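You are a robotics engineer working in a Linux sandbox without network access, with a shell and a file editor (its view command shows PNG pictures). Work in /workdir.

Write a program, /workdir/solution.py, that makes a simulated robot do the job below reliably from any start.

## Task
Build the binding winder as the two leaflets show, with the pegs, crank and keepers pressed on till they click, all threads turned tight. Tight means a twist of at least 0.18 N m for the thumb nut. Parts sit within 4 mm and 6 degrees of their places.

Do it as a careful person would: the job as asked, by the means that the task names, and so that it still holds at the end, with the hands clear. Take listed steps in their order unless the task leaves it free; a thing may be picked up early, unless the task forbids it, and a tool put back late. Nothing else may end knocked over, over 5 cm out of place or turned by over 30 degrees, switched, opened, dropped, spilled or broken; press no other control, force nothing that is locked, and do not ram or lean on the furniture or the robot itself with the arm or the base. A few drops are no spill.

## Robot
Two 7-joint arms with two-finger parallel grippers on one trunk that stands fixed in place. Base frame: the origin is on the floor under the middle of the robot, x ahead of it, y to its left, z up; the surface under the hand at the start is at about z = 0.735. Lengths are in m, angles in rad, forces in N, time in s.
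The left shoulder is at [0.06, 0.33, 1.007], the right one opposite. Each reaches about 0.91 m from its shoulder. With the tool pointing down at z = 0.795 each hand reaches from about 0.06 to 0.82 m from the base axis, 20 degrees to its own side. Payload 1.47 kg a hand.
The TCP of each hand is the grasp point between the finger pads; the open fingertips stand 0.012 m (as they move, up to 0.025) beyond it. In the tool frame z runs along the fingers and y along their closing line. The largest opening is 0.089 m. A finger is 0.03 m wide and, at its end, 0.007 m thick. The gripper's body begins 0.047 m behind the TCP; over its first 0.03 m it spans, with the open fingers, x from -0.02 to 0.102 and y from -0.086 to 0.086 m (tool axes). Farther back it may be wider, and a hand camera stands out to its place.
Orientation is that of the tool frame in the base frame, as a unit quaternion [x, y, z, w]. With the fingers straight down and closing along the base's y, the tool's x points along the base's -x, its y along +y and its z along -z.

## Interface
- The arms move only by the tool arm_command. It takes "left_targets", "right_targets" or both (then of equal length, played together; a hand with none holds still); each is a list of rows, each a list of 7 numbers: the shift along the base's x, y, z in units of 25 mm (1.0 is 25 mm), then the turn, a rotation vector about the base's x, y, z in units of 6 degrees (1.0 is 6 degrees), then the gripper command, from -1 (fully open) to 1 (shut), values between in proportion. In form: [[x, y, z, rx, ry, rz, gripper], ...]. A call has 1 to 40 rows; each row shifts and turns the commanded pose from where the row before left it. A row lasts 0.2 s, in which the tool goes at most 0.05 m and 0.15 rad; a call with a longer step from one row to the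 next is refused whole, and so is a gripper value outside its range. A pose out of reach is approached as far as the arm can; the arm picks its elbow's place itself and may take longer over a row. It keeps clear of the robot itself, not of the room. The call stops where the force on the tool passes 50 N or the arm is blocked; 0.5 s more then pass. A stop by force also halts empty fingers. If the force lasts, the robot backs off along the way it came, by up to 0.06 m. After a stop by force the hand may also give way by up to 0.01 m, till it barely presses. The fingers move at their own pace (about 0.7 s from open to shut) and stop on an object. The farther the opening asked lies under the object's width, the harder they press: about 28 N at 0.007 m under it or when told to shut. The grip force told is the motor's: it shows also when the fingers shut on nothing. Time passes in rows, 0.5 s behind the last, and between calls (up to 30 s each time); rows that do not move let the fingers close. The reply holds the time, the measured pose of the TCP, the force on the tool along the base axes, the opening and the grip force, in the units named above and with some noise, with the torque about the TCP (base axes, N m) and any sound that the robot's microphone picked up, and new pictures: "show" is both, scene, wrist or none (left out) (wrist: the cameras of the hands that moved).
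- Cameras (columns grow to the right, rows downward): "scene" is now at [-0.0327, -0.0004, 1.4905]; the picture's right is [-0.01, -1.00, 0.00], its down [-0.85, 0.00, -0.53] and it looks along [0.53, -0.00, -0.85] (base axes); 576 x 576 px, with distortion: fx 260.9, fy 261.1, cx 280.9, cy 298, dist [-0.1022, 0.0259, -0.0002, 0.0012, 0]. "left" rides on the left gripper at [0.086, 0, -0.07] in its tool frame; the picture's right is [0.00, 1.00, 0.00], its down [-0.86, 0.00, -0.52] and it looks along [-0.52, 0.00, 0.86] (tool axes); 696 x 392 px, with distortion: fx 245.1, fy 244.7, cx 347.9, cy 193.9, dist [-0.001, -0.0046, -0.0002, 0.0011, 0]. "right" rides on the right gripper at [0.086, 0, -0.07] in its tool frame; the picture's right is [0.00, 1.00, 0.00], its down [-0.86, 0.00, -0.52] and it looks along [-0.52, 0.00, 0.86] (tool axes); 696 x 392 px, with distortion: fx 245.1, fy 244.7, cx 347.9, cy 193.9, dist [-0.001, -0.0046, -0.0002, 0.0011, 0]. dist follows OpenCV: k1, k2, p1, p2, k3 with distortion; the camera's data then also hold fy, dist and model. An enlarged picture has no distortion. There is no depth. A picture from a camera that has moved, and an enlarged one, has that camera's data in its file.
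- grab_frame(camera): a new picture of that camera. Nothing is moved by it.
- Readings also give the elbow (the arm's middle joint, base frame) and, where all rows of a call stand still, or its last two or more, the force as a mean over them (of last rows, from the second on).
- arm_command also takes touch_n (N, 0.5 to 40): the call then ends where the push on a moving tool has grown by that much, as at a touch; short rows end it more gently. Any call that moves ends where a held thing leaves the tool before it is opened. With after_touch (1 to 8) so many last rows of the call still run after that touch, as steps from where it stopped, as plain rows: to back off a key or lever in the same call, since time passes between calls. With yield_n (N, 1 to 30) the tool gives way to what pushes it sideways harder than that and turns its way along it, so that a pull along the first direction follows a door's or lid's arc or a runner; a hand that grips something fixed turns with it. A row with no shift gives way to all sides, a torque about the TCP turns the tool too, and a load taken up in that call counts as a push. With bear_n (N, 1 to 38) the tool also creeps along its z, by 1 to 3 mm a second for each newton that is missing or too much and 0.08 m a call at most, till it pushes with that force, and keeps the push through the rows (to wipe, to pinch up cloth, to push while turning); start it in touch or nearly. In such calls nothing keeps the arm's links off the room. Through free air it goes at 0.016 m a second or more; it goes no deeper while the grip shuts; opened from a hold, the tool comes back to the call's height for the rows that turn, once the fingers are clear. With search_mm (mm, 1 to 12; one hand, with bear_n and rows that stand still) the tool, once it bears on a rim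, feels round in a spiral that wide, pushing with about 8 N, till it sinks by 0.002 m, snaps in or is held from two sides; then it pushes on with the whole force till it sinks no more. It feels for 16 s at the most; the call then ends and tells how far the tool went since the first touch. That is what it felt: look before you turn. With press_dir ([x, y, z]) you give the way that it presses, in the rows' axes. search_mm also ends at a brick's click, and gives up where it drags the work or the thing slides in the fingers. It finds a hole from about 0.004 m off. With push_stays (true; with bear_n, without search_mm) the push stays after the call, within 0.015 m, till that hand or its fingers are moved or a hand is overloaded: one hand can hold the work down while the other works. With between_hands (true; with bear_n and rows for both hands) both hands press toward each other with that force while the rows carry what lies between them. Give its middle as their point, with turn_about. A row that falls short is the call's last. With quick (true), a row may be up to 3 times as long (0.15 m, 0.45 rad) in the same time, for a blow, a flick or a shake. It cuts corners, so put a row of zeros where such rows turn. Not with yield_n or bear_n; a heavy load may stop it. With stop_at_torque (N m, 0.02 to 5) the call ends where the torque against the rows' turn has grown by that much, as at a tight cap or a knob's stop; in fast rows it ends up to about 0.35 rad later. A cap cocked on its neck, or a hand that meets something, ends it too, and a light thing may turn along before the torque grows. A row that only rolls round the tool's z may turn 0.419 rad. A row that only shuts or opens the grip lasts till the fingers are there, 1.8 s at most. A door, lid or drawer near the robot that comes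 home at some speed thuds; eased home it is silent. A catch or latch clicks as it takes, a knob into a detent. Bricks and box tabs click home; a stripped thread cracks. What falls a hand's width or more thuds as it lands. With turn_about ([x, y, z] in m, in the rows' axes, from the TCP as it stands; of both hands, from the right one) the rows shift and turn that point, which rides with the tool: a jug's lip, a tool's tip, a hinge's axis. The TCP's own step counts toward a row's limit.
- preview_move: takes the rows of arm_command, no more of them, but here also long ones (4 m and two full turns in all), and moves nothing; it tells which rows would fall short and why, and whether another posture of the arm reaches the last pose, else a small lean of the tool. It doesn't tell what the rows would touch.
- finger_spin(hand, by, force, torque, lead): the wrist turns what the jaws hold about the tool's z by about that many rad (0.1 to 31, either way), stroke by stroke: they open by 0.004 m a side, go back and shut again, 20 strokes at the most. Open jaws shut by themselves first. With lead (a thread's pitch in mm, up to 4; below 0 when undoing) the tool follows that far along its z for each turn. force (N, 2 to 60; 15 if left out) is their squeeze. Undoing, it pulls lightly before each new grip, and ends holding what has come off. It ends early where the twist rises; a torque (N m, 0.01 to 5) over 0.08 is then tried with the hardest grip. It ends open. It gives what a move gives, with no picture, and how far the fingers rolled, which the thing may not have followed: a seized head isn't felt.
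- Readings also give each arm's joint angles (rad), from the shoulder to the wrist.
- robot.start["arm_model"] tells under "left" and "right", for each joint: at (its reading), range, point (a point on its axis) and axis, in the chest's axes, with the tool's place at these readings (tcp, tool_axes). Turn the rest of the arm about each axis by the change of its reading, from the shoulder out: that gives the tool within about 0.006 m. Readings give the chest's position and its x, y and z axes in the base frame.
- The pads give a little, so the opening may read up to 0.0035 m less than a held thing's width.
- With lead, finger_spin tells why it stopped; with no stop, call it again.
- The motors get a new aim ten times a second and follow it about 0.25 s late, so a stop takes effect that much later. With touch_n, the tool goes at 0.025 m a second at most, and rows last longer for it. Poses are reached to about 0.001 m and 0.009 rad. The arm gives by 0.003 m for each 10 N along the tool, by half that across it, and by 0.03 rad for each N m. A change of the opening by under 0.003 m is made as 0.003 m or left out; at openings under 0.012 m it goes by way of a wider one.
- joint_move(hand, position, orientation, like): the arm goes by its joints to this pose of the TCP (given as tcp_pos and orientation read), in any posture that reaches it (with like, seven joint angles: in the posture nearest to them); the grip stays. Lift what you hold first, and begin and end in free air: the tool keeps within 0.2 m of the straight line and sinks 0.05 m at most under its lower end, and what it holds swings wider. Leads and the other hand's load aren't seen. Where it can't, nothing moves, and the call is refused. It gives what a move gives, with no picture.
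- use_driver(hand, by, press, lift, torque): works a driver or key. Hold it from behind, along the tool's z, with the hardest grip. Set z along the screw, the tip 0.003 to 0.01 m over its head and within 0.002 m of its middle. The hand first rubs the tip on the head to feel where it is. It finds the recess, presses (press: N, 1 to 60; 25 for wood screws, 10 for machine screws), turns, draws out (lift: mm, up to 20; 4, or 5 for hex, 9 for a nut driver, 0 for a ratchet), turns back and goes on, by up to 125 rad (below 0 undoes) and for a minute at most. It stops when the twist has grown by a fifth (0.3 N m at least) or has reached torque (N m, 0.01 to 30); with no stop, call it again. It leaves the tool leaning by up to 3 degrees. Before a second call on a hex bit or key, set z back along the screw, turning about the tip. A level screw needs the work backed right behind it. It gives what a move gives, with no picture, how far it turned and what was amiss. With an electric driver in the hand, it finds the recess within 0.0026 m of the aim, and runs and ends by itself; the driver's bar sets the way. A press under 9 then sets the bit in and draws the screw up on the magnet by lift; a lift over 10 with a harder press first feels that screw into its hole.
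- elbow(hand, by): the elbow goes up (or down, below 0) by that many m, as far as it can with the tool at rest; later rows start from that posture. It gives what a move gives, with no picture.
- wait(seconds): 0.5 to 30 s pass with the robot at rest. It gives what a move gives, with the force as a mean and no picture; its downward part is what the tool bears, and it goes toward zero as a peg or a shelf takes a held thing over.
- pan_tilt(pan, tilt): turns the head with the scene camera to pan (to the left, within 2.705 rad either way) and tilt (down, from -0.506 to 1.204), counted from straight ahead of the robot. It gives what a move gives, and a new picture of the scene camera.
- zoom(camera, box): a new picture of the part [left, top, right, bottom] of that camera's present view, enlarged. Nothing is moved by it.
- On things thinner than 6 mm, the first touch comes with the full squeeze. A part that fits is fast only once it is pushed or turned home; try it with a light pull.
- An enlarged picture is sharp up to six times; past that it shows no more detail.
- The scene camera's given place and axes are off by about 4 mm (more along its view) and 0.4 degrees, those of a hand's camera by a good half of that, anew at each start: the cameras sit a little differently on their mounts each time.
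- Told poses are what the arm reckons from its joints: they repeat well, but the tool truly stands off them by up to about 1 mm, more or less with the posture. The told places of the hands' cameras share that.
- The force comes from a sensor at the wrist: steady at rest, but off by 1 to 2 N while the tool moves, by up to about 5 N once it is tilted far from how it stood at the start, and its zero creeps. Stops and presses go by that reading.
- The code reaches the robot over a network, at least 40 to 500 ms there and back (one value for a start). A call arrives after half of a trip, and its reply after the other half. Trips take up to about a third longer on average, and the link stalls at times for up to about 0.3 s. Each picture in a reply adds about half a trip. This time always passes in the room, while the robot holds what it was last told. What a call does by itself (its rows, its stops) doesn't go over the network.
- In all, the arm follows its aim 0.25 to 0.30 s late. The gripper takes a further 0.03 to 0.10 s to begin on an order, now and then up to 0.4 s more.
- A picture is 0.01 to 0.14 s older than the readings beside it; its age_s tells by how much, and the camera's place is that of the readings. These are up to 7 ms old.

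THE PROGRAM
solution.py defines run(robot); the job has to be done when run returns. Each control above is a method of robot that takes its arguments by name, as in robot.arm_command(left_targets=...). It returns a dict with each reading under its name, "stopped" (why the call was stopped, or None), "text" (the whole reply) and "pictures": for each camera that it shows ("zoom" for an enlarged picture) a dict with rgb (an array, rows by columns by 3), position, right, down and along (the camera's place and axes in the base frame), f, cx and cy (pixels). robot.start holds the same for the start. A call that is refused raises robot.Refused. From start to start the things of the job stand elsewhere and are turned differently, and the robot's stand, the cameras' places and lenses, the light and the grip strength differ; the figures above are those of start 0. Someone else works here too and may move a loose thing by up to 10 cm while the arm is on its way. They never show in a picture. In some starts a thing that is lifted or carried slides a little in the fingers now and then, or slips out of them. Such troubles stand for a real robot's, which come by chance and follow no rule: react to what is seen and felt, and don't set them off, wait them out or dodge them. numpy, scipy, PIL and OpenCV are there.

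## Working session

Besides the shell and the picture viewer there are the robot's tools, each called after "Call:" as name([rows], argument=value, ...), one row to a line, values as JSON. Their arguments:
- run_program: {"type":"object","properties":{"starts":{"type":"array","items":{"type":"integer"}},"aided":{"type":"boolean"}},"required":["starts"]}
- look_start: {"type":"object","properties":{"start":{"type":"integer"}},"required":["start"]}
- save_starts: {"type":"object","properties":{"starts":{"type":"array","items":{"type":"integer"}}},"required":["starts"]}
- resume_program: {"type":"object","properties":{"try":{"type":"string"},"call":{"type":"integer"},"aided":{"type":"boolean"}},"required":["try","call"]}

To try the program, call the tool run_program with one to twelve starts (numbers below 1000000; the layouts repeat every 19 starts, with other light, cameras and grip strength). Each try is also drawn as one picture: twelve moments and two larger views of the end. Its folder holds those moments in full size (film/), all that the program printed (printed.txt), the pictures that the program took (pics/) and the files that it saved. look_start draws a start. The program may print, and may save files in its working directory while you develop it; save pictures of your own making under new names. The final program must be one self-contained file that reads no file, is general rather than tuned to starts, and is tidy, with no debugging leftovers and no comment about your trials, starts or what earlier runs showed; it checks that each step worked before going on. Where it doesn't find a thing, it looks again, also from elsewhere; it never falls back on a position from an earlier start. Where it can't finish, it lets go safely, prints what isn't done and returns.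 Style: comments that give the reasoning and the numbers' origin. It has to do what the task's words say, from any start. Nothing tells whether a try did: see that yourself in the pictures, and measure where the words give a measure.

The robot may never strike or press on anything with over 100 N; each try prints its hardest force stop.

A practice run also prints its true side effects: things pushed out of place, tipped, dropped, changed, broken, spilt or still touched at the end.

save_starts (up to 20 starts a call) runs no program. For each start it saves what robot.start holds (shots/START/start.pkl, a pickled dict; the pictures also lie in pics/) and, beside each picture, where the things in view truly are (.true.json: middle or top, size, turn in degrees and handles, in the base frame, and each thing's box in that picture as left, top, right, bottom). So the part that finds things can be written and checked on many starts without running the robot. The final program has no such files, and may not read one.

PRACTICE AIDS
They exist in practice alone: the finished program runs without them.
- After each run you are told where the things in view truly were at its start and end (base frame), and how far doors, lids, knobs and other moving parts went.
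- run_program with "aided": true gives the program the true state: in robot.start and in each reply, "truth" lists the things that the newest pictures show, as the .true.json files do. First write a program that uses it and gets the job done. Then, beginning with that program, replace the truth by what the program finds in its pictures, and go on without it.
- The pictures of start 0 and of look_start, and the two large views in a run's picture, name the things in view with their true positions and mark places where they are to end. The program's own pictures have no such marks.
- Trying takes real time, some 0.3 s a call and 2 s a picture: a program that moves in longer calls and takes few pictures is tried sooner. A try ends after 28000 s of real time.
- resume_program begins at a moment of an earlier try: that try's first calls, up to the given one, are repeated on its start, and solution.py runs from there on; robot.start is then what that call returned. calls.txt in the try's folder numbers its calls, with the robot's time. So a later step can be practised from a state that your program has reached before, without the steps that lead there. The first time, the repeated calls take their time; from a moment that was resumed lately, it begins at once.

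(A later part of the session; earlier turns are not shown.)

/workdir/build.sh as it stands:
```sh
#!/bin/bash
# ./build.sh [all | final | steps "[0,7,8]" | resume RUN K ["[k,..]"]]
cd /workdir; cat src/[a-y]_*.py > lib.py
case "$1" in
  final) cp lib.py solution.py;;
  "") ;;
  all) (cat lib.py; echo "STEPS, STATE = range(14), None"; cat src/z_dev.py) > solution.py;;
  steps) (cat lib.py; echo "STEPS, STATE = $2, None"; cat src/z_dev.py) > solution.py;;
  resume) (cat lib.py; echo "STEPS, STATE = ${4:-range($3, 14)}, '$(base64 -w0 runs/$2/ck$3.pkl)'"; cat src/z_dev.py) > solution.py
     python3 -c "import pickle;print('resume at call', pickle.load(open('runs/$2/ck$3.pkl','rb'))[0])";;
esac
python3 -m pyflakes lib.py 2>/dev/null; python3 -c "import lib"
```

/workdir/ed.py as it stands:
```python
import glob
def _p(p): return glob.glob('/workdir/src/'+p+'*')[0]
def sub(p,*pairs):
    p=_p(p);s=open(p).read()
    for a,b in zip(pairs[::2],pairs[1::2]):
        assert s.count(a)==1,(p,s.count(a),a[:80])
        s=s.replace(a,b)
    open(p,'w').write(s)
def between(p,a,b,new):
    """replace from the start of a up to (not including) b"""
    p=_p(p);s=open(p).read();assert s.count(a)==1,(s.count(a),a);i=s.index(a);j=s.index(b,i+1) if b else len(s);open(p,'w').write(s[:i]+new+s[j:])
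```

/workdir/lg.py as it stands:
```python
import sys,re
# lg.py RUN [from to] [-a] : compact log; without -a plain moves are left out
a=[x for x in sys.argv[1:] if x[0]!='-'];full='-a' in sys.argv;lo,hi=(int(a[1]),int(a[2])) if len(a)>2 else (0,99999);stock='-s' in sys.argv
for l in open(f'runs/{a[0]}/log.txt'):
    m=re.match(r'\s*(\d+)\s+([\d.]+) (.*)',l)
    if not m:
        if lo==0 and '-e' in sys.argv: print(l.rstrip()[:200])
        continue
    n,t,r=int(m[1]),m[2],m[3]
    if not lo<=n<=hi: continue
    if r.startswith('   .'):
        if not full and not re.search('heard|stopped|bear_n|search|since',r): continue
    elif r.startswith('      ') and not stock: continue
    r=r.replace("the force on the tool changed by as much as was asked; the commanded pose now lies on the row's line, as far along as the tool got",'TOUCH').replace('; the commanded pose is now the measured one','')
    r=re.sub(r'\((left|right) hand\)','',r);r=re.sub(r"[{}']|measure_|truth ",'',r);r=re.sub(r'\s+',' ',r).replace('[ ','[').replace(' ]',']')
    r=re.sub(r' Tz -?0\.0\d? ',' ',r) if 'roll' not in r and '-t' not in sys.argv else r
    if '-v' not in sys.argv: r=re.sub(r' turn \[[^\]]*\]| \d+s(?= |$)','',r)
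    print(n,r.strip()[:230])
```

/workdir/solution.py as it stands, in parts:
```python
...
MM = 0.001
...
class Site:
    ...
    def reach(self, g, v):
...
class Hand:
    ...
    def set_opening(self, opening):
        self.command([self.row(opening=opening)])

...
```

Call:
resume_program(try="030_start5", call=219, aided=true)

```text
start 5: the program ran to its end; ended at 694 s after 105 calls; force stops 1, the hardest at 50 N; side effects: none; picture: runs/032_start5/film.png
truly, at the start (base frame, m): winder base middle [0.579, 0.081, 0.755], turned 91.0 degrees; forked upright middle [0.382, 0.384, 0.79], turned -90.0 degrees; forked upright middle [0.329, 0.18, 0.79], turned 174.0 degrees; reel axle middle [0.605, -0.123, 0.811], turned -13.0 degrees; binding roll middle [0.43, 0.072, 0.76], turned 26.0 degrees; reel disc middle [0.422, -0.212, 0.75], turned 99.0 degrees; fork keeper middle [0.496, 0.293, 0.754], turned 1.0 degrees; guide peg middle [0.356, -0.064, 0.751], turned -135.0 degrees; fork keeper middle [0.381, 0.321, 0.754], turned 21.0 degrees; guide peg middle [0.443, -0.098, 0.751], turned 66.0 degrees; thumb nut middle [0.431, 0.231, 0.75], turned -16.0 degrees; red crank middle [0.602, 0.353, 0.753], turned -99.0 degrees; spindle rest block middle [0.55, -0.132, 0.757], turned -90.0 degrees; winder project board middle [0.476, 0.108, 0.739], turned -90.0 degrees; leaflet middle [0.815, 0.127, 0.868], turned -99.0 degrees
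truly, at the end (base frame, m): winder base middle [0.579, 0.081, 0.755], turned 91.0 degrees; forked upright middle [0.382, 0.384, 0.79], turned -90.0 degrees; forked upright middle [0.329, 0.18, 0.79], turned 174.0 degrees; reel axle middle [0.573, -0.126, 0.815], turned -14.0 degrees; binding roll middle [0.574, -0.126, 0.801], turned 133.0 degrees; reel disc middle [0.572, -0.127, 0.823], turned -22.0 degrees; fork keeper middle [0.497, 0.293, 0.754], turned 1.0 degrees; guide peg middle [0.358, -0.066, 0.751], turned -51.0 degrees; fork keeper middle [0.381, 0.321, 0.754], turned 21.0 degrees; guide peg middle [0.443, -0.098, 0.751], turned 40.0 degrees; thumb nut middle [0.431, 0.231, 0.75], turned -16.0 degrees; red crank middle [0.602, 0.353, 0.753], turned -99.0 degrees
Trying again: the fingers did not close on the disc as meant
Trying again: the fingers did not close on the disc as meant
The binding winder is built.
```

```bash
cd /workdir; python3 lg.py 032_start5 0 999 -a | cut -c1-190 | head -150
```

```text
178 STEP 3 slide the disc on real 0
178 PLAN M0 disc r w25 tilt0 az136 c0.1 short0 open41 care1 -> r w25 tilt0 az72 c0.2 short0 open41 care1 seat real 2
178 TAKE disc
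179 . j r 0 [421.6 -212.2 855.7] F [-0.4, 0.1, -0.6] w 0.0 dq 0.02
180 . a r 2 [421.7 -212.1 856.] F [-0.2, 0.1, -0.4] w 40.8
181 M1 refind disc True share 0.82 moved [23.4 38.6 -0.1] | off [0.1 0.4 0.5] tilt 179.5/180 yaw -34.2/-44.0
181 PLAN M2 disc r w85 tilt38 az-65 c0.6 short0 open89 care1 -> r w85 tilt38 az-65 c0.6 short0 open89 care1 stopover real 10
181 TAKE disc
182 . j r 0 [414.2 -106.9 829.3] F [-0.7, 0.2, -0.4] w 40.8 dq 0.01
183 . a r 2 [413.9 -107.4 829.6] F [-0.4, 0.7, -0.4] w 88.8
184 M3 refind disc True share 0.85 moved [-0.3 -0.4 -0.] | off [-0.2 0. 0.5] tilt 179.8/180 yaw -34.2/-44.0
185 . a r 1 [412.9 -107.6 828.4] F [-0.5, 0.5, -0.1] w 88.8
186 . a r 4 [422.4 -127.3 802.4] F [-0.7, 0.4, -0.3] w 88.8
187 . a r 2 [422.5 -127.6 802.3] F [-0.7, 0.6, -0.3] w 88.8
188 . a r 2 [422.4 -127.5 802.3] F [-0.7, 0.7, -0.4] w 88.8
189 . a r 2 [422.4 -127.7 801.1] F [-0.6, 0.3, -0.3] w 88.8
190 . a r 9 touch_n: 6 [433.9 -150.9 769.4] F [-0.5, 0.7, -0.2] w 88.8
191 . a r 3 touch_n: 4 [434.4 -151.3 766.5] F [-0.7, 1.3, -0.5] w 88.8
192 . a r 1 [434.3 -148.4 772.6] F [-3.8, 1.7, 13.2] w 0.0
192 PRINT Trying again: the fingers did not close on the disc as meant
193 . a r 6 [427.9 -138.5 785.4] F [-0.7, 0.4, -0.5] w 0.0 stopped in row 3 : the held thing left the tool
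193 TAKE_STOCK
194 . j r 0 [330.1 -310.1 1180.3] F [-0.3, 0.3, -0.5] w 0.0 dq 0.01
200 M4 refind base True share 0.90 moved [0. 0. 0.] | off [-0.3 0.6 0.1] tilt 0.1/0 yaw 91.4/91.0
200 M5 refind block True share 0.74 moved [0. -0. 0.7]
200 PLAN M6 disc r w85 tilt51 az-16 c1.1 short0 open89 care1 -> r w85 tilt51 az-16 c1.1 short0 open89 care1 stopover real 62
200 TAKE disc
201 . j r 0 [447.4 -358.8 1036.] F [-0.6, 0.5, -0.9] w 0.0 dq 0.02
202 . j r 0 [382.5 -180.2 816.6] F [-1.1, -0.3, 0.0] w 0.0 dq 0.01
203 . a r 2 [382.6 -180.2 817.3] F [-0.7, -0.4, -0.1] w 88.8
204 M7 refind disc True share 0.83 moved [-0.8 0.4 -0.2] | off [-0.2 0.3 0.4] tilt 179.8/180 yaw 179.0/-1.0
205 . a r 1 [381.3 -178.3 816.2] F [-1.0, 0.2, -0.2] w 88.8
206 . a r 4 [408. -187.1 793.5] F [-0.8, -0.1, -0.3] w 88.8
207 . a r 2 [407.7 -186.8 794.9] F [-0.7, -0.3, -0.3] w 88.8
208 . a r 2 [407.7 -185.9 794.5] F [-0.9, -0.4, -0.3] w 88.8
209 . a r 2 [407.8 -186.7 794.1] F [-1.4, 0.1, -0.3] w 88.8
210 . a r 9 touch_n: 6 [438.3 -195.6 768.6] F [-1.0, -0.4, -0.4] w 88.8
211 . a r 3 touch_n: 4 [442.2 -196. 767.1] F [-0.8, -0.2, -0.3] w 88.8
212 . a r 1 [440.6 -195.2 771.4] F [0.6, -1.2, 0.1] w 8.8 stops so far: 1, the hardest at 50 N stopped in row 1 : the force on the tool passed its limit at 50 N (the readings are from after 
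212 PRINT Trying again: the fingers did not close on the disc as meant
213 . a r 1 [440.7 -194.4 771.4] F [-1.4, 1.4, 4.5] w 18.9 stops so far: 1, the hardest at 50 N
214 . a r 7 [395. -183. 806.] F [-0.7, -0.3, -0.4] w 18.9 stops so far: 1, the hardest at 50 N
214 TAKE_STOCK
215 . j r 0 [394.7 -183.1 876.8] F [-1.4, -0.2, -0.3] w 18.9 dq 0.03 stops so far: 1, the hardest at 50 N
216 . j r 0 [441.6 -347.7 1063.8] F [-0.6, 0.2, -0.1] w 18.9 dq 0.02 stops so far: 1, the hardest at 50 N
217 . j r 0 [330.2 -310.7 1180.7] F [-0.2, 0.1, -0.5] w 18.9 dq 0.01 stops so far: 1, the hardest at 50 N
223 M8 refind base True share 0.90 moved [0.1 -0. -0.] | off [-0.2 0.6 0.1] tilt 0.0/0 yaw 91.4/91.0
223 M9 refind block True share 0.70 moved [22.1 6. -0.3]
223 PLAN M10 disc r w85 tilt37 az-30 c1.3 short0 open89 care1 -> r w85 tilt37 az-30 c1.3 short0 open89 care1 stopover real 135
223 TAKE disc
224 . j r 0 [464.8 -339.3 1029.8] F [-0.1, 0.4, -0.7] w 18.9 dq 0.03 stops so far: 1, the hardest at 50 N
225 . j r 0 [440.6 -172.9 830.8] F [-0.6, -0.1, -0.6] w 18.9 dq 0.08 stops so far: 1, the hardest at 50 N
226 . a r 2 [441.4 -173.1 830.9] F [-0.6, -0.1, -0.4] w 88.8 stops so far: 1, the hardest at 50 N
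227 M11 refind disc True share 0.82 moved [1.1 -0.7 -0.4] | off [1.7 -1.1 0.3] tilt 179.3/180 yaw -179.8/-4.0
228 . a r 1 [441.3 -172.9 829.5] F [-0.8, -0.1, -0.5] w 88.8 stops so far: 1, the hardest at 50 N
229 . a r 4 [461.3 -184.6 802.] F [-0.8, 0.0, -0.5] w 88.8 stops so far: 1, the hardest at 50 N
230 . a r 2 [460.8 -183.1 802.1] F [-0.4, 0.0, -0.4] w 88.8 stops so far: 1, the hardest at 50 N
231 . a r 2 [459.7 -184.3 802.3] F [-0.4, -0.1, -0.4] w 88.8 stops so far: 1, the hardest at 50 N
232 . a r 2 [460.9 -183.7 802.1] F [-0.8, -0.3, -0.2] w 88.8 stops so far: 1, the hardest at 50 N
233 . a r 9 touch_n: 6 [481.4 -196.5 769.6] F [-0.8, -0.1, -0.3] w 88.8 stops so far: 1, the hardest at 50 N
234 . a r 3 touch_n: 4 [483.7 -197.4 767.2] F [-0.8, -0.1, -0.1] w 88.8 stops so far: 1, the hardest at 50 N
235 . a r 1 [484.7 -196.7 767.8] F [-1.8, -0.1, 3.0] w 82.0 stops so far: 1, the hardest at 50 N
236 . a r 6 [483.9 -197.4 826.8] F [-0.6, -0.2, -0.6] w 80.9 stops so far: 1, the hardest at 50 N
237 . a r 18 [483.9 -197.6 831.8] F [-0.4, -0.2, -1.0] w 88.8 stops so far: 1, the hardest at 50 N
238 . a r 4 [537.2 -228.5 848.7] F [-0.7, 0.5, -0.4] w 88.8 right hand out of reach, approached as far as the arm can: row 4 (row 4: the arm is stretched; short by 0.016 m and 0.0 rad) stops
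238 TAKE_STOCK
239 . j r 0 [500.6 -238.6 1086.7] F [0.0, -0.4, -0.4] w 88.8 dq 0.07 stops so far: 1, the hardest at 50 N
240 . j r 0 [329.9 -310.2 1180.3] F [-0.7, -0.1, -0.2] w 88.8 dq 0.01 stops so far: 1, the hardest at 50 N
246 M12 refind base True share 0.90 moved [-0. -0. -0.] | off [-0.2 0.6 0.1] tilt 0.0/0 yaw 91.4/91.0
246 M13 refind block True share 0.72 moved [1.1 0.3 -0.1]
246 PLAN M14 disc r w25 tilt0 az120 c0.1 short0 open41 care1 -> r w25 tilt0 az87 c0.2 short0 open41 care1 seat real 213
246 TAKE disc
247 . j r 0 [497.9 -207.8 855.8] F [-0.2, 0.1, -0.3] w 88.8 dq 0.08 stops so far: 1, the hardest at 50 N
248 . a r 2 [497.9 -208.1 855.8] F [-0.2, 0.1, -0.4] w 41.6 stops so far: 1, the hardest at 50 N
249 M15 refind disc True share 0.66 moved [0.4 -0.2 0.1] | off [0.3 -0.1 0.7] tilt 1.6/0 yaw -2.9/117.0
250 . a r 1 [500. -205. 855.9] F [-0.1, -0.1, -0.4] w 41.6 stops so far: 1, the hardest at 50 N
251 . a r 4 [498.4 -206.7 821.7] F [-0.3, 0.0, -0.6] w 41.6 stops so far: 1, the hardest at 50 N
252 . a r 2 [499.1 -206.3 820.6] F [-0.1, -0.1, -0.3] w 41.6 stops so far: 1, the hardest at 50 N
253 . a r 2 [499.2 -206.9 821.4] F [-0.4, 0.1, -0.4] w 41.6 stops so far: 1, the hardest at 50 N
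254 . a r 2 [499.2 -206.7 821.7] F [-0.3, -0.1, -0.6] w 41.6 stops so far: 1, the hardest at 50 N
255 . a r 9 touch_n: 6 [497.9 -206.7 779.3] F [-0.5, -0.2, -0.3] w 41.6 stops so far: 1, the hardest at 50 N
256 . a r 3 touch_n: 4 [499.1 -207.7 776.] F [-0.4, 0.0, -0.2] w 41.6 stops so far: 1, the hardest at 50 N
257 . a r 1 [499.2 -207.6 776.1] F [-0.4, -0.4, -0.1] w 26.0 stops so far: 1, the hardest at 50 N
258 . a r 5 [498.4 -207.8 836.5] F [-0.5, 0.0, -1.0] w 26.0 stops so far: 1, the hardest at 50 N
258 INSERT disc
259 . j r 0 [514.3 -178.6 939.8] F [-0.4, -0.1, -0.6] w 26.0 dq 0.1 stops so far: 1, the hardest at 50 N
260 . j r 0 [498.9 -156.7 1050.2] F [-0.3, -0.2, -0.6] w 26.0 dq 0.11 stops so far: 1, the hardest at 50 N
261 . j r 0 [573.1 -127.3 949.2] F [-0.6, -0.1, -0.6] w 26.0 dq 0.02 stops so far: 1, the hardest at 50 N
262 . a r 3 [615. -135.5 969.4] F [-0.5, -0.3, -0.5] w 26.0 stops so far: 1, the hardest at 50 N
267 . a r 4 [551.2 -164.7 969.3] F [-0.4, -0.2, -0.8] w 26.0 stops so far: 1, the hardest at 50 N
271 M16 load disc share 0.71 moved [-0.6 -0.6 0.9] | off [0.4 -1.1 -1.] tilt 0.3/1 yaw -66.7/-22.0
271 M17 flat block share 0.92 moved [-0.3 -0.2 -0.2] | off [0.2 -0.3 -0.1] tilt 0.5/0 yaw 101.5/-79.0
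271 M18 standing axle+roll True share 0.66 moved [0.7 0.1 -0.9] seat off [0. 0.5 -0.5] | off [0.4 -0.6 -0.6] tilt 0.7/0 yaw -96.8/-14.0
272 . a r 2 [574.7 -126.1 948.9] F [-0.4, -0.2, -0.9] w 26.0 stops so far: 1, the hardest at 50 N
273 . a r 3 [574.9 -127.3 920.1] F [-0.2, -0.6, -0.7] w 26.0 stops so far: 1, the hardest at 50 N
274 . a r 2 [574.8 -127.4 920.1] F [-0.2, -0.6, -0.7] w 26.0 stops so far: 1, the hardest at 50 N
275 . a r 2 [574.7 -126.6 918.7] F [-0.3, -0.4, -0.7] w 26.0 stops so far: 1, the hardest at 50 N
276 . a r 2 [574.8 -126.6 918.8] F [-0.3, -0.5, -0.8] w 26.0 stops so far: 1, the hardest at 50 N
277 . a r 26 touch_n: 4 [573.5 -126.7 849.1] F [-0.5, 0.1, 0.1] w 26.0 stops so far: 1, the hardest at 50 N stopped in row 26 : TOUCH
278 . a r 2 [573.5 -126.7 849.1] F [-0.5, -0.1, -0.6] w 41.6 stops so far: 1, the hardest at 50 N
279 . a r 3 [573.2 -126.6 869.2] F [-0.3, -0.1, -0.4] w 42.0 stops so far: 1, the hardest at 50 N
280 . a r 4 [574.4 -128.2 929.6] F [-0.2, -0.1, -0.5] w 42.0 stops so far: 1, the hardest at 50 N
281 M19 standing disc True share 0.73 moved [-0.7 -0.1 -0.] seat off [0.4 -0.8 -0.2] | off [0.6 0.1 -0.2] tilt 0.9/0 yaw -73.1/-22.0
281 PRINT The binding winder is built.
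282 . j r 0 [485.5 -249.1 1089.4] F [-0.1, -0.3, -0.5] w 42.0 dq 0.0 stops so far: 1, the hardest at 50 N
283 . j r 0 [329.6 -309.9 1180.1] F [0.0, 0.3, -0.6] w 41.6 dq 0.01 stops so far: 1, the hardest at 50 N
283 END real 306
```

View /workdir/runs/032_start5/film.png

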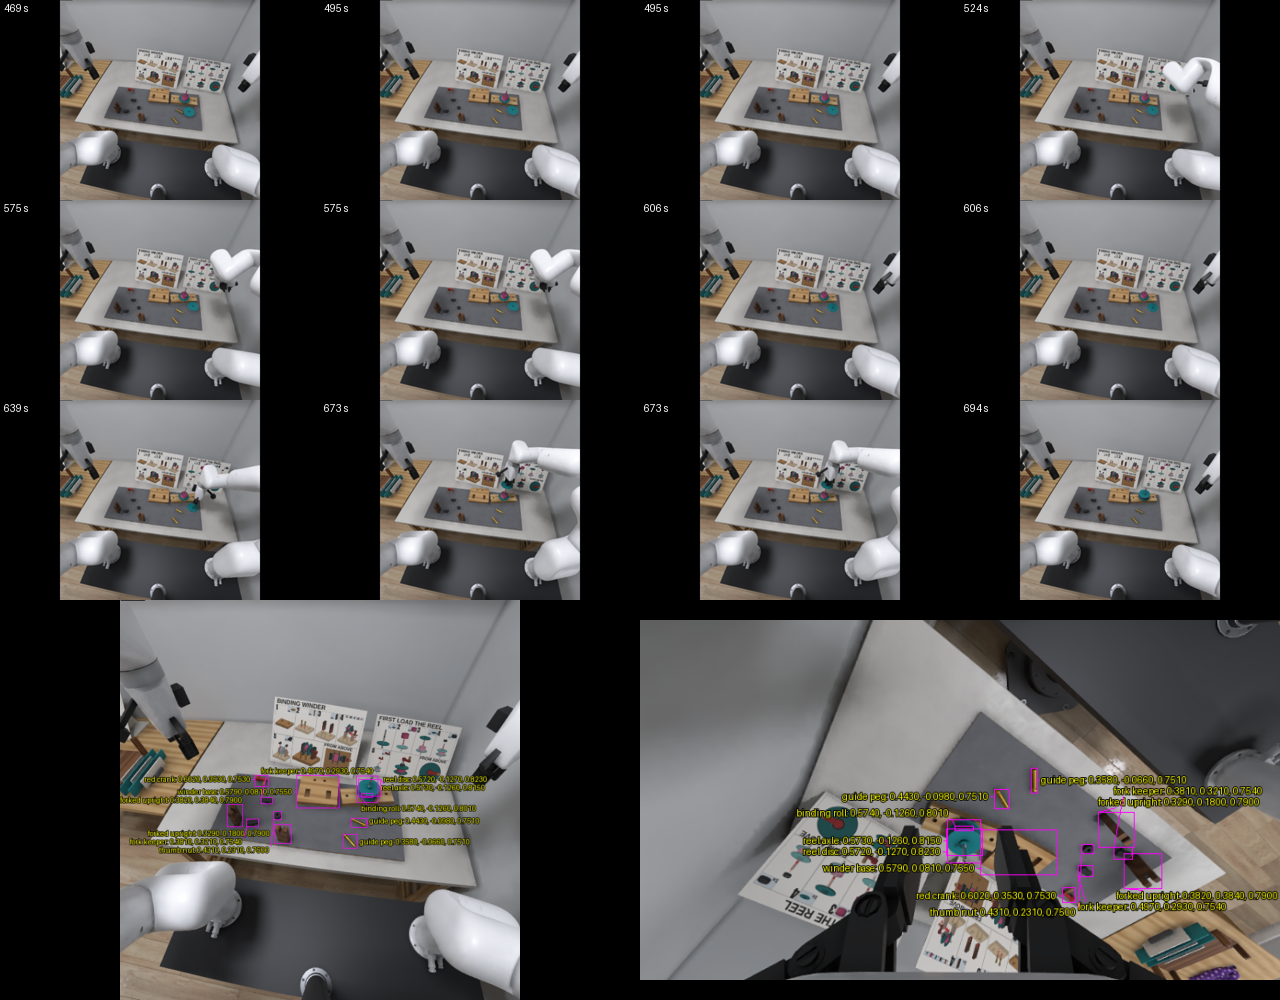

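```bash
cd /workdir; grep -n "    def take(" -A82 lib.py; grep -n "def row" -A14 lib.py; grep -n "def fingertip" -A8 lib.py
```

```text
2312:    def take(self, thing, reach):
2313-        """Pick a thing up.  False if it lies so that the planned grip will not do, or has only been turned over."""
2314-        hand = self.hands[reach.hand]
2315-        self.go_to(hand, reach.q)
2316-        hand.command([hand.row(opening=reach.opening)] * 2)
2317-        planned = thing.T
2318-        if thing.carrier:
2319-            self.measure_stand(self.views_of(hand, thing), thing)
2320-        else:
2321-            self.find_again(hand, thing)
2322-        grip = Grips(thing.kind, [(reach.grip, reach.width, 0, 0)], proven=True)
2323-        site = Site(self.room(hand, thing, care=reach.care / 2), hand.name, grip, thing.T, True, reach.seat, hand.q)
2324-        reach = distance(thing.kind, thing.T, planned) < 0.02 and site.best(0)
2325-        if not reach or not hand.is_near(reach.path[0]):
2326-            self.shunned += [self.last_stance] * int(distance(thing.kind, thing.T, planned) < 0.02)
2327-            return False
2328-        _, T, lifted, *arc = reach.path
2329-        hand.asked = reach.opening
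2330-        self.missed_grips += 1
2331-        hand.go(reach.path[0])
2332-        hand.settle(shifted(T, -0.045 * T[:3, 2]))
2333-        hand.move(shifted(T, -4 * MM * T[:3, 2]), 5 * MM, touch_n=6)
2334-        if norm((hand.T - T)[:3, 3]) > 7 * MM:
2335-            raise Setback(f"the fingers met something short of the {thing.kind}")
2336-        hand.move(T, 1.5 * MM, touch_n=4)
2337-        hand.set_opening(0)
2338-        # The pads give, so a held part reads up to 3.5 mm less than its width.
2339-        if not -4 * MM < hand.width - reach.width < 2.5 * MM:
2340-            raise Setback(f"the fingers did not close on the {thing.kind} as meant")
2341-        thing.put(reach.part, hand)
2342-        hand.load, self.held_width, self.missed_grips = thing, hand.width, 0
2343-        hand.go(shifted(hand.T, (lifted - T)[:3, 3]), 12 * MM)
2344-        self.check_load(hand)
2345-        if arc:
2346-            self.turn_over(hand, [lifted, *arc])
2347-        return not arc
2348-
2349-    def turn_over(self, hand, arc):
2350-        """Swing a disc up and let it topple.  It creeps out of a grip on its rim within seconds, so this is done at
2351-        once, and low over the board."""
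2352-        disc, hand.load = hand.load, None
2353-        disc.put(pose(p=arc[0][:3, 3] * (1, 1, 0) + BOARD_Z * UP))
2354-        rows = [hand.row((b - a)[:3, 3], rotvec(b[:3, :3] @ a[:3, :3].T)) for a, b in zip(arc, arc[1:])]
2355-        hand.command(rows + [hand.row()] + [hand.row(opening=FULL_OPENING)] * 3)
2356-        hand.go(shifted(hand.T, -STAND_OFF * hand.T[:3, 2]))
2357-        self.take_stock()
2358-
2359-    def release(self, hand, reach):
2360-        """Open, and leave along the fingers."""
2361-        thing, hand.load = hand.load, None
2362-        thing.put(thing.T, seat=reach.seat)
2363-        # Slanting fingers that have gone deeper than planned would catch on what stands beside them as they leave.
2364-        sunk = (reach.path[1] - hand.T)[2, 3] * (angle_between(hand.T[:3, 2], -UP) > 40 * DEG)
2365-        hand.command([hand.row(opening=reach.opening)] * 2 + [hand.row(UP * (sunk + MM)), hand.row()] * int(sunk > 0))
2366-        hand.go(shifted(hand.T, -0.02 * hand.T[:3, 2]), 7 * MM)
2367-        hand.go(shifted(hand.T, (0.02 - STAND_OFF) * hand.T[:3, 2]), rest=1)
2368-
2369-    def reach_for(self, hand, T, seat=None, near=False):
2370-        """How the hand brings what it holds to a pose, in the grip that it now has."""
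2371-        for care in (0.6, 0):
2372-            room = self.room(hand, care=care, parked=True)
2373-            reach = Site(room, hand.name, self.held_grip(hand), T, False, seat, hand.q if near else None).best(0)
2374-            if reach and (not near or hand.is_near(reach.path[0])):
2375-                return reach
2376-        return None
2377-
2378-    def set_down(self, hand, T=None):
2379-        """Lay what the hand holds on the board: at T, or else wherever that goes best."""
2380-        thing = hand.load
2381-        reach = T is not None and self.reach_for(hand, T)
2382-        for places in stopovers(self.world, thing, 6), last_resorts(self.world, thing):
2383-            reaches = filter(None, (self.reach_for(hand, place) for place in places))
2384-            reach = reach or min(reaches, key=lambda r: r.cost, default=None)
2385-        if not reach:
2386-            raise Setback(f"there is no place to put the {thing.kind} down")
2387-        self.go_to(hand, reach.q)
2388-        hand.command([hand.row()])
2389-        self.check_load(hand)
2390-        with contextlib.suppress(Setback):
2391-            self.measure_load([self.view_load(hand)], hand)
2392-        reach = self.reach_for(hand, shifted(reach.part, -reach.short * UP), near=True) or reach
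2393-        hand.go(reach.path[0])
2394-        hand.go(shifted(reach.path[1], 0.015 * UP), 15 * MM)
1764:    def row(self, shift=np.zeros(3), turn=np.zeros(3), opening=None):
1765-        """One row for arm_command; the opening stays as last asked unless a new one is given."""
1766-        self.asked = self.asked if opening is None else opening
1767-        return np.r_[shift / (25 * MM), turn / (6 * DEG), np.clip(1 - 2 * self.asked / FULL_OPENING, -1, 1)].tolist()
1768-
1769-    def command(self, rows, **options):
1770-        return self.rig.call("arm_command", **{self.name + "_targets": rows}, **options)
1771-
1772-    def set_opening(self, opening):
1773-        self.command([self.row(opening=opening)])
1774-
1775-    def move(self, T, pace=25 * MM, rest=0, **options):
1776-        """Go straight to a pose, by so much a row, and stand for some rows.  Returns why it stopped short, if so."""
1777-        now = self.T
1778-        shift, turn = T[:3, 3] - now[:3, 3], rotvec(T[:3, :3] @ now[:3, :3].T)
1142:def fingertip(width):
1143-    """How far the fingertips stand beyond the TCP: they swing forward on 55 mm links as they close."""
1144-    return 0.012 + np.sqrt(0.055 ** 2 - (0.035465 - (FULL_OPENING - width) / 2) ** 2) - 0.042039
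1145-
1146-
1147-class Hull:
1148-    """Convex pieces, each with a margin, packed for testing many points at once."""
1149-
1150-    def __init__(self, solids, margins):
```

```bash
cd /workdir; python3 - <<'E'
from ed import sub
sub('k_hands', """        hand.set_opening(0)
        # The pads give, so a held part""", """        # 11 mm under a rim's width is the full squeeze; fingers that lose the rim then don't swing on into the board.
        hand.set_opening(reach.width - 11 * MM if arc else 0)
        # The pads give, so a held part""")
E
./build.sh final; awk 'length>120' solution.py | wc -l; wc -l solution.py; grep -nE "open\(|pickle|truth|DROPS|STEPS|TODO|debug|start [0-9]|run 0" solution.py | head; cp solution.py final_v3.py; cp -r src src_bak10
```

```text
0
2874 solution.py
1379:    def is_open(stops):
1390:        trees = [[way for way in ways_out(q) if is_open(way)] for q in (start, goal)]
1401:            out, back = (next((way + [q] for way in ways if is_open([way[-1], q])), None) for ways in nearest)
```

Call:
run_program(starts=[125,126,129,132,139])

```text
start 125: the program ran to its end; ended at 1496 s after 796 calls; force stops 1, the hardest at 50 N; side effects: none; picture: runs/033_start125/film.png
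truly, at the start (base frame, m): winder base middle [0.638, 0.263, 0.755], turned 132.0 degrees; forked upright middle [0.651, 0.531, 0.79], turned 160.0 degrees; forked upright middle [0.597, 0.467, 0.79], turned 57.0 degrees; reel axle middle [0.685, -0.026, 0.811], turned 79.0 degrees; binding roll middle [0.387, -0.025, 0.76], turned -176.0 degrees; reel disc middle [0.493, -0.151, 0.75], turned -179.0 degrees; fork keeper middle [0.383, 0.293, 0.754], turned -144.0 degrees; guide peg middle [0.386, 0.208, 0.751], turned -161.0 degrees; fork keeper middle [0.424, 0.369, 0.754], turned -113.0 degrees; guide peg middle [0.678, -0.144, 0.751], turned -113.0 degrees; thumb nut middle [0.493, 0.527, 0.75], turned 37.0 degrees; red crank middle [0.496, 0.407, 0.753], turned 92.0 degrees; winder project board middle [0.54, 0.192, 0.739], turned -89.0 degrees; spindle rest block middle [0.617, -0.047, 0.757], turned -89.0 degrees
truly, at the end (base frame, m): winder base middle [0.639, 0.263, 0.755], turned 132.0 degrees; forked upright middle [0.59, 0.279, 0.796], turned 132.0 degrees; forked upright middle [0.651, 0.213, 0.796], turned 132.0 degrees; reel axle middle [0.616, 0.252, 0.825], turned -137.0 degrees; binding roll middle [0.626, 0.242, 0.825], turned -137.0 degrees; reel disc middle [0.61, 0.258, 0.825], turned 43.0 degrees; fork keeper middle [0.59, 0.279, 0.843], turned -47.0 degrees; guide peg middle [0.692, 0.282, 0.781], turned 58.0 degrees; fork keeper middle [0.651, 0.213, 0.843], turned -48.0 degrees; guide peg middle [0.662, 0.314, 0.782], turned -141.0 degrees; thumb nut middle [0.601, 0.267, 0.825], turned 43.0 degrees; red crank middle [0.564, 0.302, 0.807], turned -137.0 degrees
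Trying again: the peg is not in its place
Trying again: the peg is not in its place
Trying again: the right hand was stopped: stopped in row 1 (right hand): the held thing left the tool; the commanded pose is now the measured one
Trying again: the fingers did not close on the peg as meant
The binding winder is built.

start 126: the program ran to its end; ended at 1254 s after 706 calls; force stops 0; side effects: none; picture: runs/033_start126/film.png
truly, at the start (base frame, m): winder base middle [0.404, 0.061, 0.755], turned -109.0 degrees; forked upright middle [0.56, 0.311, 0.79], turned 52.0 degrees; forked upright middle [0.449, 0.308, 0.79], turned -39.0 degrees; reel axle middle [0.581, -0.179, 0.811], turned -156.0 degrees; binding roll middle [0.372, -0.157, 0.76], turned -75.0 degrees; reel disc middle [0.369, -0.303, 0.75], turned 165.0 degrees; fork keeper middle [0.614, 0.379, 0.746], turned 122.0 degrees; guide peg middle [0.421, -0.092, 0.751], turned -48.0 degrees; fork keeper middle [0.293, 0.396, 0.754], turned 28.0 degrees; guide peg middle [0.553, -0.028, 0.751], turned 58.0 degrees; thumb nut middle [0.398, 0.476, 0.741], turned 62.0 degrees; red crank middle [0.602, 0.249, 0.753], turned 102.0 degrees; spindle rest block middle [0.505, -0.19, 0.757], turned -90.0 degrees; winder project board middle [0.43, 0.05, 0.739], turned -90.0 degrees; leaflet middle [0.815, 0.089, 0.868], turned -104.0 degrees; reel leaflet middle [0.799, -0.345, 0.855], turned -91.0 degrees
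truly, at the end (base frame, m): winder base middle [0.405, 0.061, 0.755], turned -109.0 degrees; forked upright middle [0.414, 0.01, 0.796], turned 71.0 degrees; forked upright middle [0.443, 0.095, 0.796], turned -109.0 degrees; reel axle middle [0.426, 0.046, 0.825], turned -19.0 degrees; binding roll middle [0.431, 0.06, 0.824], turned -19.0 degrees; reel disc middle [0.423, 0.038, 0.824], turned 161.0 degrees; fork keeper middle [0.443, 0.095, 0.843], turned 71.0 degrees; guide peg middle [0.363, 0.099, 0.782], turned -126.0 degrees; fork keeper middle [0.414, 0.01, 0.843], turned 71.0 degrees; guide peg middle [0.348, 0.057, 0.782], turned -56.0 degrees; thumb nut middle [0.42, 0.027, 0.825], turned 161.0 degrees; red crank middle [0.404, -0.022, 0.807], turned -19.0 degrees
Trying again: the left hand was stopped: stopped in row 6 (left hand): the held thing left the tool; the commanded pose is now the measured one
The binding winder is built.

start 129: the program ran to its end; ended at 1437 s after 742 calls; force stops 0; side effects: none; picture: runs/033_start129/film.png
truly, at the start (base frame, m): winder base middle [0.423, 0.105, 0.755], turned -90.0 degrees; forked upright middle [0.446, 0.271, 0.79], turned 49.0 degrees; forked upright middle [0.314, 0.325, 0.79], turned 56.0 degrees; reel axle middle [0.432, -0.264, 0.811], turned -77.0 degrees; binding roll middle [0.596, 0.056, 0.76], turned -17.0 degrees; reel disc middle [0.292, -0.198, 0.75], turned 11.0 degrees; fork keeper middle [0.377, -0.061, 0.754], turned 23.0 degrees; guide peg middle [0.354, 0.253, 0.751], turned -53.0 degrees; fork keeper middle [0.32, 0.188, 0.754], turned 171.0 degrees; guide peg middle [0.508, -0.324, 0.742], turned -107.0 degrees; thumb nut middle [0.606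, 0.295, 0.749], turned -39.0 degrees; red crank middle [0.609, 0.24, 0.749], turned 172.0 degrees; winder project board middle [0.433, 0.105, 0.739], turned -90.0 degrees; spindle rest block middle [0.508, -0.135, 0.757], turned -90.0 degrees; leaflet middle [0.796, 0.123, 0.868], turned -87.0 degrees; reel leaflet middle [0.783, -0.295, 0.855], turned -88.0 degrees
truly, at the end (base frame, m): winder base middle [0.425, 0.104, 0.755], turned -91.0 degrees; forked upright middle [0.45, 0.149, 0.796], turned 90.0 degrees; forked upright middle [0.45, 0.058, 0.796], turned -90.0 degrees; reel axle middle [0.45, 0.101, 0.825], turned -1.0 degrees; binding roll middle [0.449, 0.115, 0.824], turned 179.0 degrees; reel disc middle [0.449, 0.092, 0.824], turned -1.0 degrees; fork keeper middle [0.45, 0.149, 0.843], turned -90.0 degrees; guide peg middle [0.372, 0.083, 0.783], turned -137.0 degrees; fork keeper middle [0.45, 0.058, 0.843], turned 90.0 degrees; guide peg middle [0.373, 0.126, 0.782], turned -93.0 degrees; thumb nut middle [0.45, 0.08, 0.825], turned 179.0 degrees; red crank middle [0.452, 0.029, 0.807], turned -1.0 degrees
Trying again: the right hand was stopped: stopped in row 5 (right hand): the held thing left the tool; the commanded pose is now the measured one
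The binding winder is built.

start 132: the program ran to its end; ended at 1419 s after 754 calls; force stops 0; side effects: none; picture: runs/033_start132/film.png
truly, at the start (base frame, m): winder base middle [0.432, 0.13, 0.755], turned -85.0 degrees; forked upright middle [0.475, 0.501, 0.79], turned -114.0 degrees; forked upright middle [0.654, 0.311, 0.79], turned 118.0 degrees; reel axle middle [0.629, 0.182, 0.811], turned 178.0 degrees; binding roll middle [0.4, -0.032, 0.76], turned -105.0 degrees; reel disc middle [0.433, -0.188, 0.75], turned 91.0 degrees; fork keeper middle [0.406, 0.443, 0.754], turned 87.0 degrees; guide peg middle [0.366, -0.09, 0.751], turned 16.0 degrees; fork keeper middle [0.498, 0.456, 0.754], turned 89.0 degrees; guide peg middle [0.529, -0.195, 0.751], turned 90.0 degrees; thumb nut middle [0.517, 0.264, 0.75], turned 11.0 degrees; red crank middle [0.391, 0.492, 0.753], turned -46.0 degrees; spindle rest block middle [0.582, -0.095, 0.757], turned -89.0 degrees; winder project board middle [0.504, 0.144, 0.739], turned -89.0 degrees
truly, at the end (base frame, m): winder base middle [0.431, 0.133, 0.755], turned -83.0 degrees; forked upright middle [0.45, 0.18, 0.796], turned 97.0 degrees; forked upright middle [0.461, 0.091, 0.796], turned 97.0 degrees; reel axle middle [0.457, 0.129, 0.825], turned 7.0 degrees; binding roll middle [0.454, 0.143, 0.824], turned 7.0 degrees; reel disc middle [0.457, 0.121, 0.825], turned -173.0 degrees; fork keeper middle [0.45, 0.18, 0.843], turned -83.0 degrees; guide peg middle [0.376, 0.148, 0.782], turned -113.0 degrees; fork keeper middle [0.461, 0.091, 0.843], turned 97.0 degrees; guide peg middle [0.382, 0.104, 0.782], turned -117.0 degrees; thumb nut middle [0.459, 0.109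, 0.825], turned -173.0 degrees; red crank middle [0.464, 0.058, 0.807], turned -173.0 degrees
Trying again: the right hand was stopped: stopped in row 5 (right hand): the held thing left the tool; the commanded pose is now the measured one
Trying again: the left arm was stopped on its way: stopped (left hand): the held thing left the tool; the commanded pose is now the measured one
The binding winder is built.

start 139: the program ran to its end; ended at 1194 s after 676 calls; force stops 0; side effects: none; picture: runs/033_start139/film.png
truly, at the start (base frame, m): winder base middle [0.403, 0.135, 0.755], turned -12.0 degrees; forked upright middle [0.26, 0.388, 0.79], turned 127.0 degrees; forked upright middle [0.272, 0.116, 0.79], turned 162.0 degrees; reel axle middle [0.511, -0.149, 0.811], turned -20.0 degrees; binding roll middle [0.463, -0.253, 0.756], turned 3.0 degrees; reel disc middle [0.268, -0.114, 0.75], turned -52.0 degrees; fork keeper middle [0.394, 0.32, 0.754], turned -70.0 degrees; guide peg middle [0.237, 0.179, 0.751], turned 134.0 degrees; fork keeper middle [0.541, 0.2, 0.754], turned -100.0 degrees; guide peg middle [0.58, -0.02, 0.742], turned -155.0 degrees; thumb nut middle [0.425, 0.583, 0.741], turned 29.0 degrees; red crank middle [0.403, 0.434, 0.753], turned -92.0 degrees; spindle rest block middle [0.455, -0.09, 0.757], turned -90.0 degrees; winder project board middle [0.38, 0.15, 0.739], turned -90.0 degrees; reel leaflet middle [0.71, -0.257, 0.855], turned -88.0 degrees; leaflet middle [0.72, 0.197, 0.868], turned -82.0 degrees
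truly, at the end (base frame, m): winder base middle [0.402, 0.135, 0.755], turned -12.0 degrees; forked upright middle [0.452, 0.15, 0.796], turned 167.0 degrees; forked upright middle [0.364, 0.17, 0.796], turned -13.0 degrees; reel axle middle [0.414, 0.158, 0.825], turned 77.0 degrees; binding roll middle [0.4, 0.161, 0.825], turned 77.0 degrees; reel disc middle [0.422, 0.156, 0.825], turned 77.0 degrees; fork keeper middle [0.364, 0.17, 0.843], turned 168.0 degrees; guide peg middle [0.412, 0.08, 0.782], turned -132.0 degrees; fork keeper middle [0.452, 0.15, 0.843], turned -12.0 degrees; guide peg middle [0.369, 0.089, 0.782], turned 77.0 degrees; thumb nut middle [0.434, 0.153, 0.825], turned 77.0 degrees; red crank middle [0.485, 0.145, 0.807], turned 77.0 degrees
The binding winder is built.
```

```bash
cd /workdir; cmp solution.py final_v3.py && echo same; ls runs/033_start125; grep -n -iE "snap|click|passed its limit|thud|crack" runs/033_start129/calls.txt | cut -c1-220 | head -20; head -c 600 runs/033_start129/calls.txt
```

```text
same
calls.txt
film
film.png
pics
printed.txt
solution.py
1 3.9 s joint_move
2 7.6 s joint_move
3 11.5 s joint_move
4 15.3 s joint_move
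5 15.5 s zoom
6 15.8 s zoom
7 16.2 s zoom
8 16.5 s zoom
9 16.8 s zoom
10 17.2 s zoom
11 24.4 s joint_move
12 27.7 s joint_move
13 28.6 s arm_command
14 28.9 s zoom
15 31.2 s arm_command
16 31.4 s zoom
17 33.7 s arm_command
18 33.9 s zoom
19 36.2 s arm_command
20 36.4 s zoom
21 38.6 s joint_move
22 42.9 s joint_move
23 43.9 s arm_command
24 44.1 s zoom
25 47.2 s arm_command
26 47.5 s zoom
27 49.7 s arm_command
28 50.0 s zoom
29 52.2 s arm_command
30 52.5 s zoom
31 54.8 s joint_move
32 55.0 s zoom
33 55.3 s zoom
34 55.
```

View /workdir/runs/033_start125/film.png

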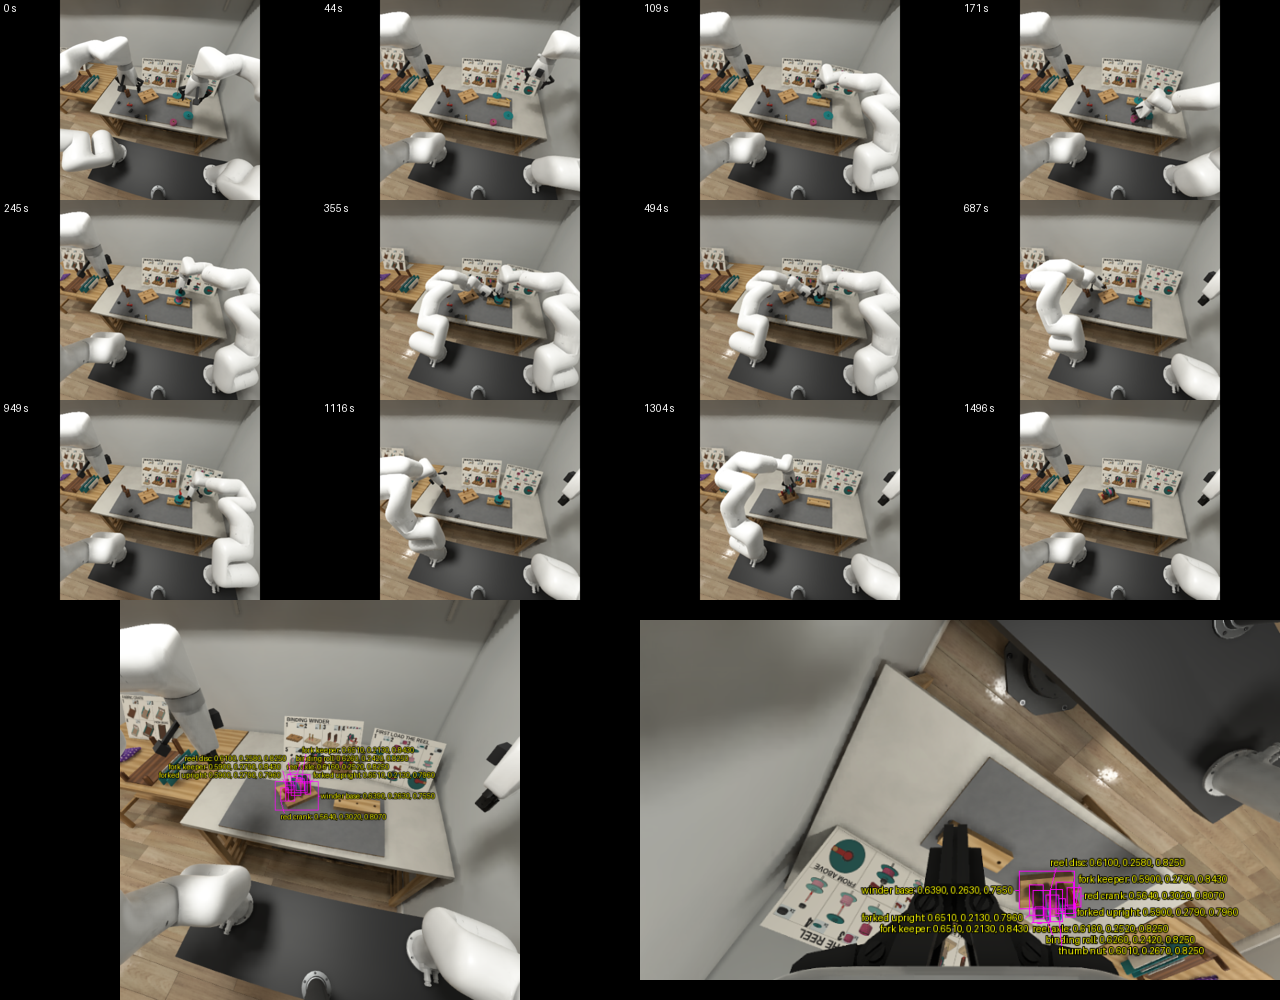

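```bash
cd /workdir; grep -nE "snap|clicks|heard" solution.py | cut -c1-170; grep -n "    def press(" -A45 solution.py
```

```text
1883:        self.clicks = 0
1892:        sounds = [line for line in reply["text"].splitlines() if line.startswith("heard")]
1893:        self.clicks += any("snap" in sound or "click" in sound for sound in sounds)
2583:        zero, clicks = hand.reading("force"), self.rig.clicks
2592:            if self.rig.clicks == clicks and not (step and self.rig.readings["stopped"]):
2594:        if self.rig.clicks == clicks:
2599:        clicked = self.rig.clicks > clicks
2773:        """Put a part on its seat and press it until it clicks.  One that has come off meanwhile is put on anew."""
2774:        clicks = self.rig.clicks
2778:                if self.rig.clicks > clicks or self.press(thing):
2569:    def press(self, thing):
2570-        """Push a part home with the shut fingertips.  True once it has clicked."""
2571-        def top():
2572-            # A keeper can only sit over the middle of its upright, which is measured much better than the black keeper.
2573-            point = carry(thing.T, UP * PRESSED[thing.kind] * MM)
2574-            return np.r_[thing.seat.T[:2, 3], point[2]] if thing.kind == "keeper" else point
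2575-
2576-        planned = top()
2577-        hand, T, q = self.stance_over(planned + 7 * MM * UP, fingertip(0), FINGERTIP_LEANS, 0, 0.05)
2578-        hand.set_opening(0)
2579-        self.go_to(hand, q)
2580-        hand.command([hand.row()])
2581-        self.measure_stand(self.views_of(hand, thing), thing, SLACK[thing.kind])
2582-        hand.settle(shifted(T, top() - planned))
2583-        zero, clicks = hand.reading("force"), self.rig.clicks
2584-        hand.move(shifted(hand.T, -16 * MM * UP), 1.5 * MM, touch_n=3)
2585-        # A peg leans in its hole, and the axle under the crank in its own; the fingertips draw them upright.
2586-        foot = {"peg": thing, "crank": thing.carrier}.get(thing.kind)
2587-        lean = (top() - foot.seat.T[:3, 3]) * (1, 1, 0) if foot else np.zeros(3)
2588-        touching = shifted(hand.T, -lean)
2589-        hand.move(shifted(touching, -UP * MM), 2 * MM, rest=2)
2590-        # Ten steps reach 40 N, over the 35 N that the stiffest fit takes; then the push sways to free a cocked part.
2591-        for step in range(24):
2592-            if self.rig.clicks == clicks and not (step and self.rig.readings["stopped"]):
2593-                hand.push(-UP, touching[:3, 3] + heading(step) * 2 * MM * (step > 11), zero, 40)
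2594-        if self.rig.clicks == clicks:
2595-            hand.let_up(touching, zero)
2596-            hand.shove(-UP, 38)
2597-        hand.let_up(shifted(hand.T, MM * UP), zero)
2598-        hand.go(shifted(hand.T, -0.05 * hand.T[:3, 2]), 12 * MM, rest=1)
2599-        clicked = self.rig.clicks > clicks
2600-        self.measure_standing([self.view_of(hand, thing)], thing, SLACK[thing.kind])
2601-        return clicked
2602-
2603-
2604-# ---------------------------------------------------------------------------------------------
2605-# The thumb nut.  The axle turns freely in the block, so one hand brakes it while the other screws.
2606-# ---------------------------------------------------------------------------------------------
2607-
2608-STROKE = 300 * DEG              # as much as the last joint gives, in whole flats of the twelve-sided nut
2609-SINK = 1.25 * MM                # what the nut goes down in a stroke; the thread's pitch is 1.5 mm
2610-NUT_OPENING = 44 * MM
2611-NUT_GRIP = 87 * MM              # the fingertips' height on the axle; from there the pads cover all of the nut's way
2612-TIGHT = 0.28                    # N m: the 0.18 asked for, and half as much again for the sensor and for friction
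2613-# The space that the screwing hand sweeps with fingers, knuckles and camera, from its TCP upward.
2614-SWEPT = Shape([lathe(profile, sides=16) for profile in (
```

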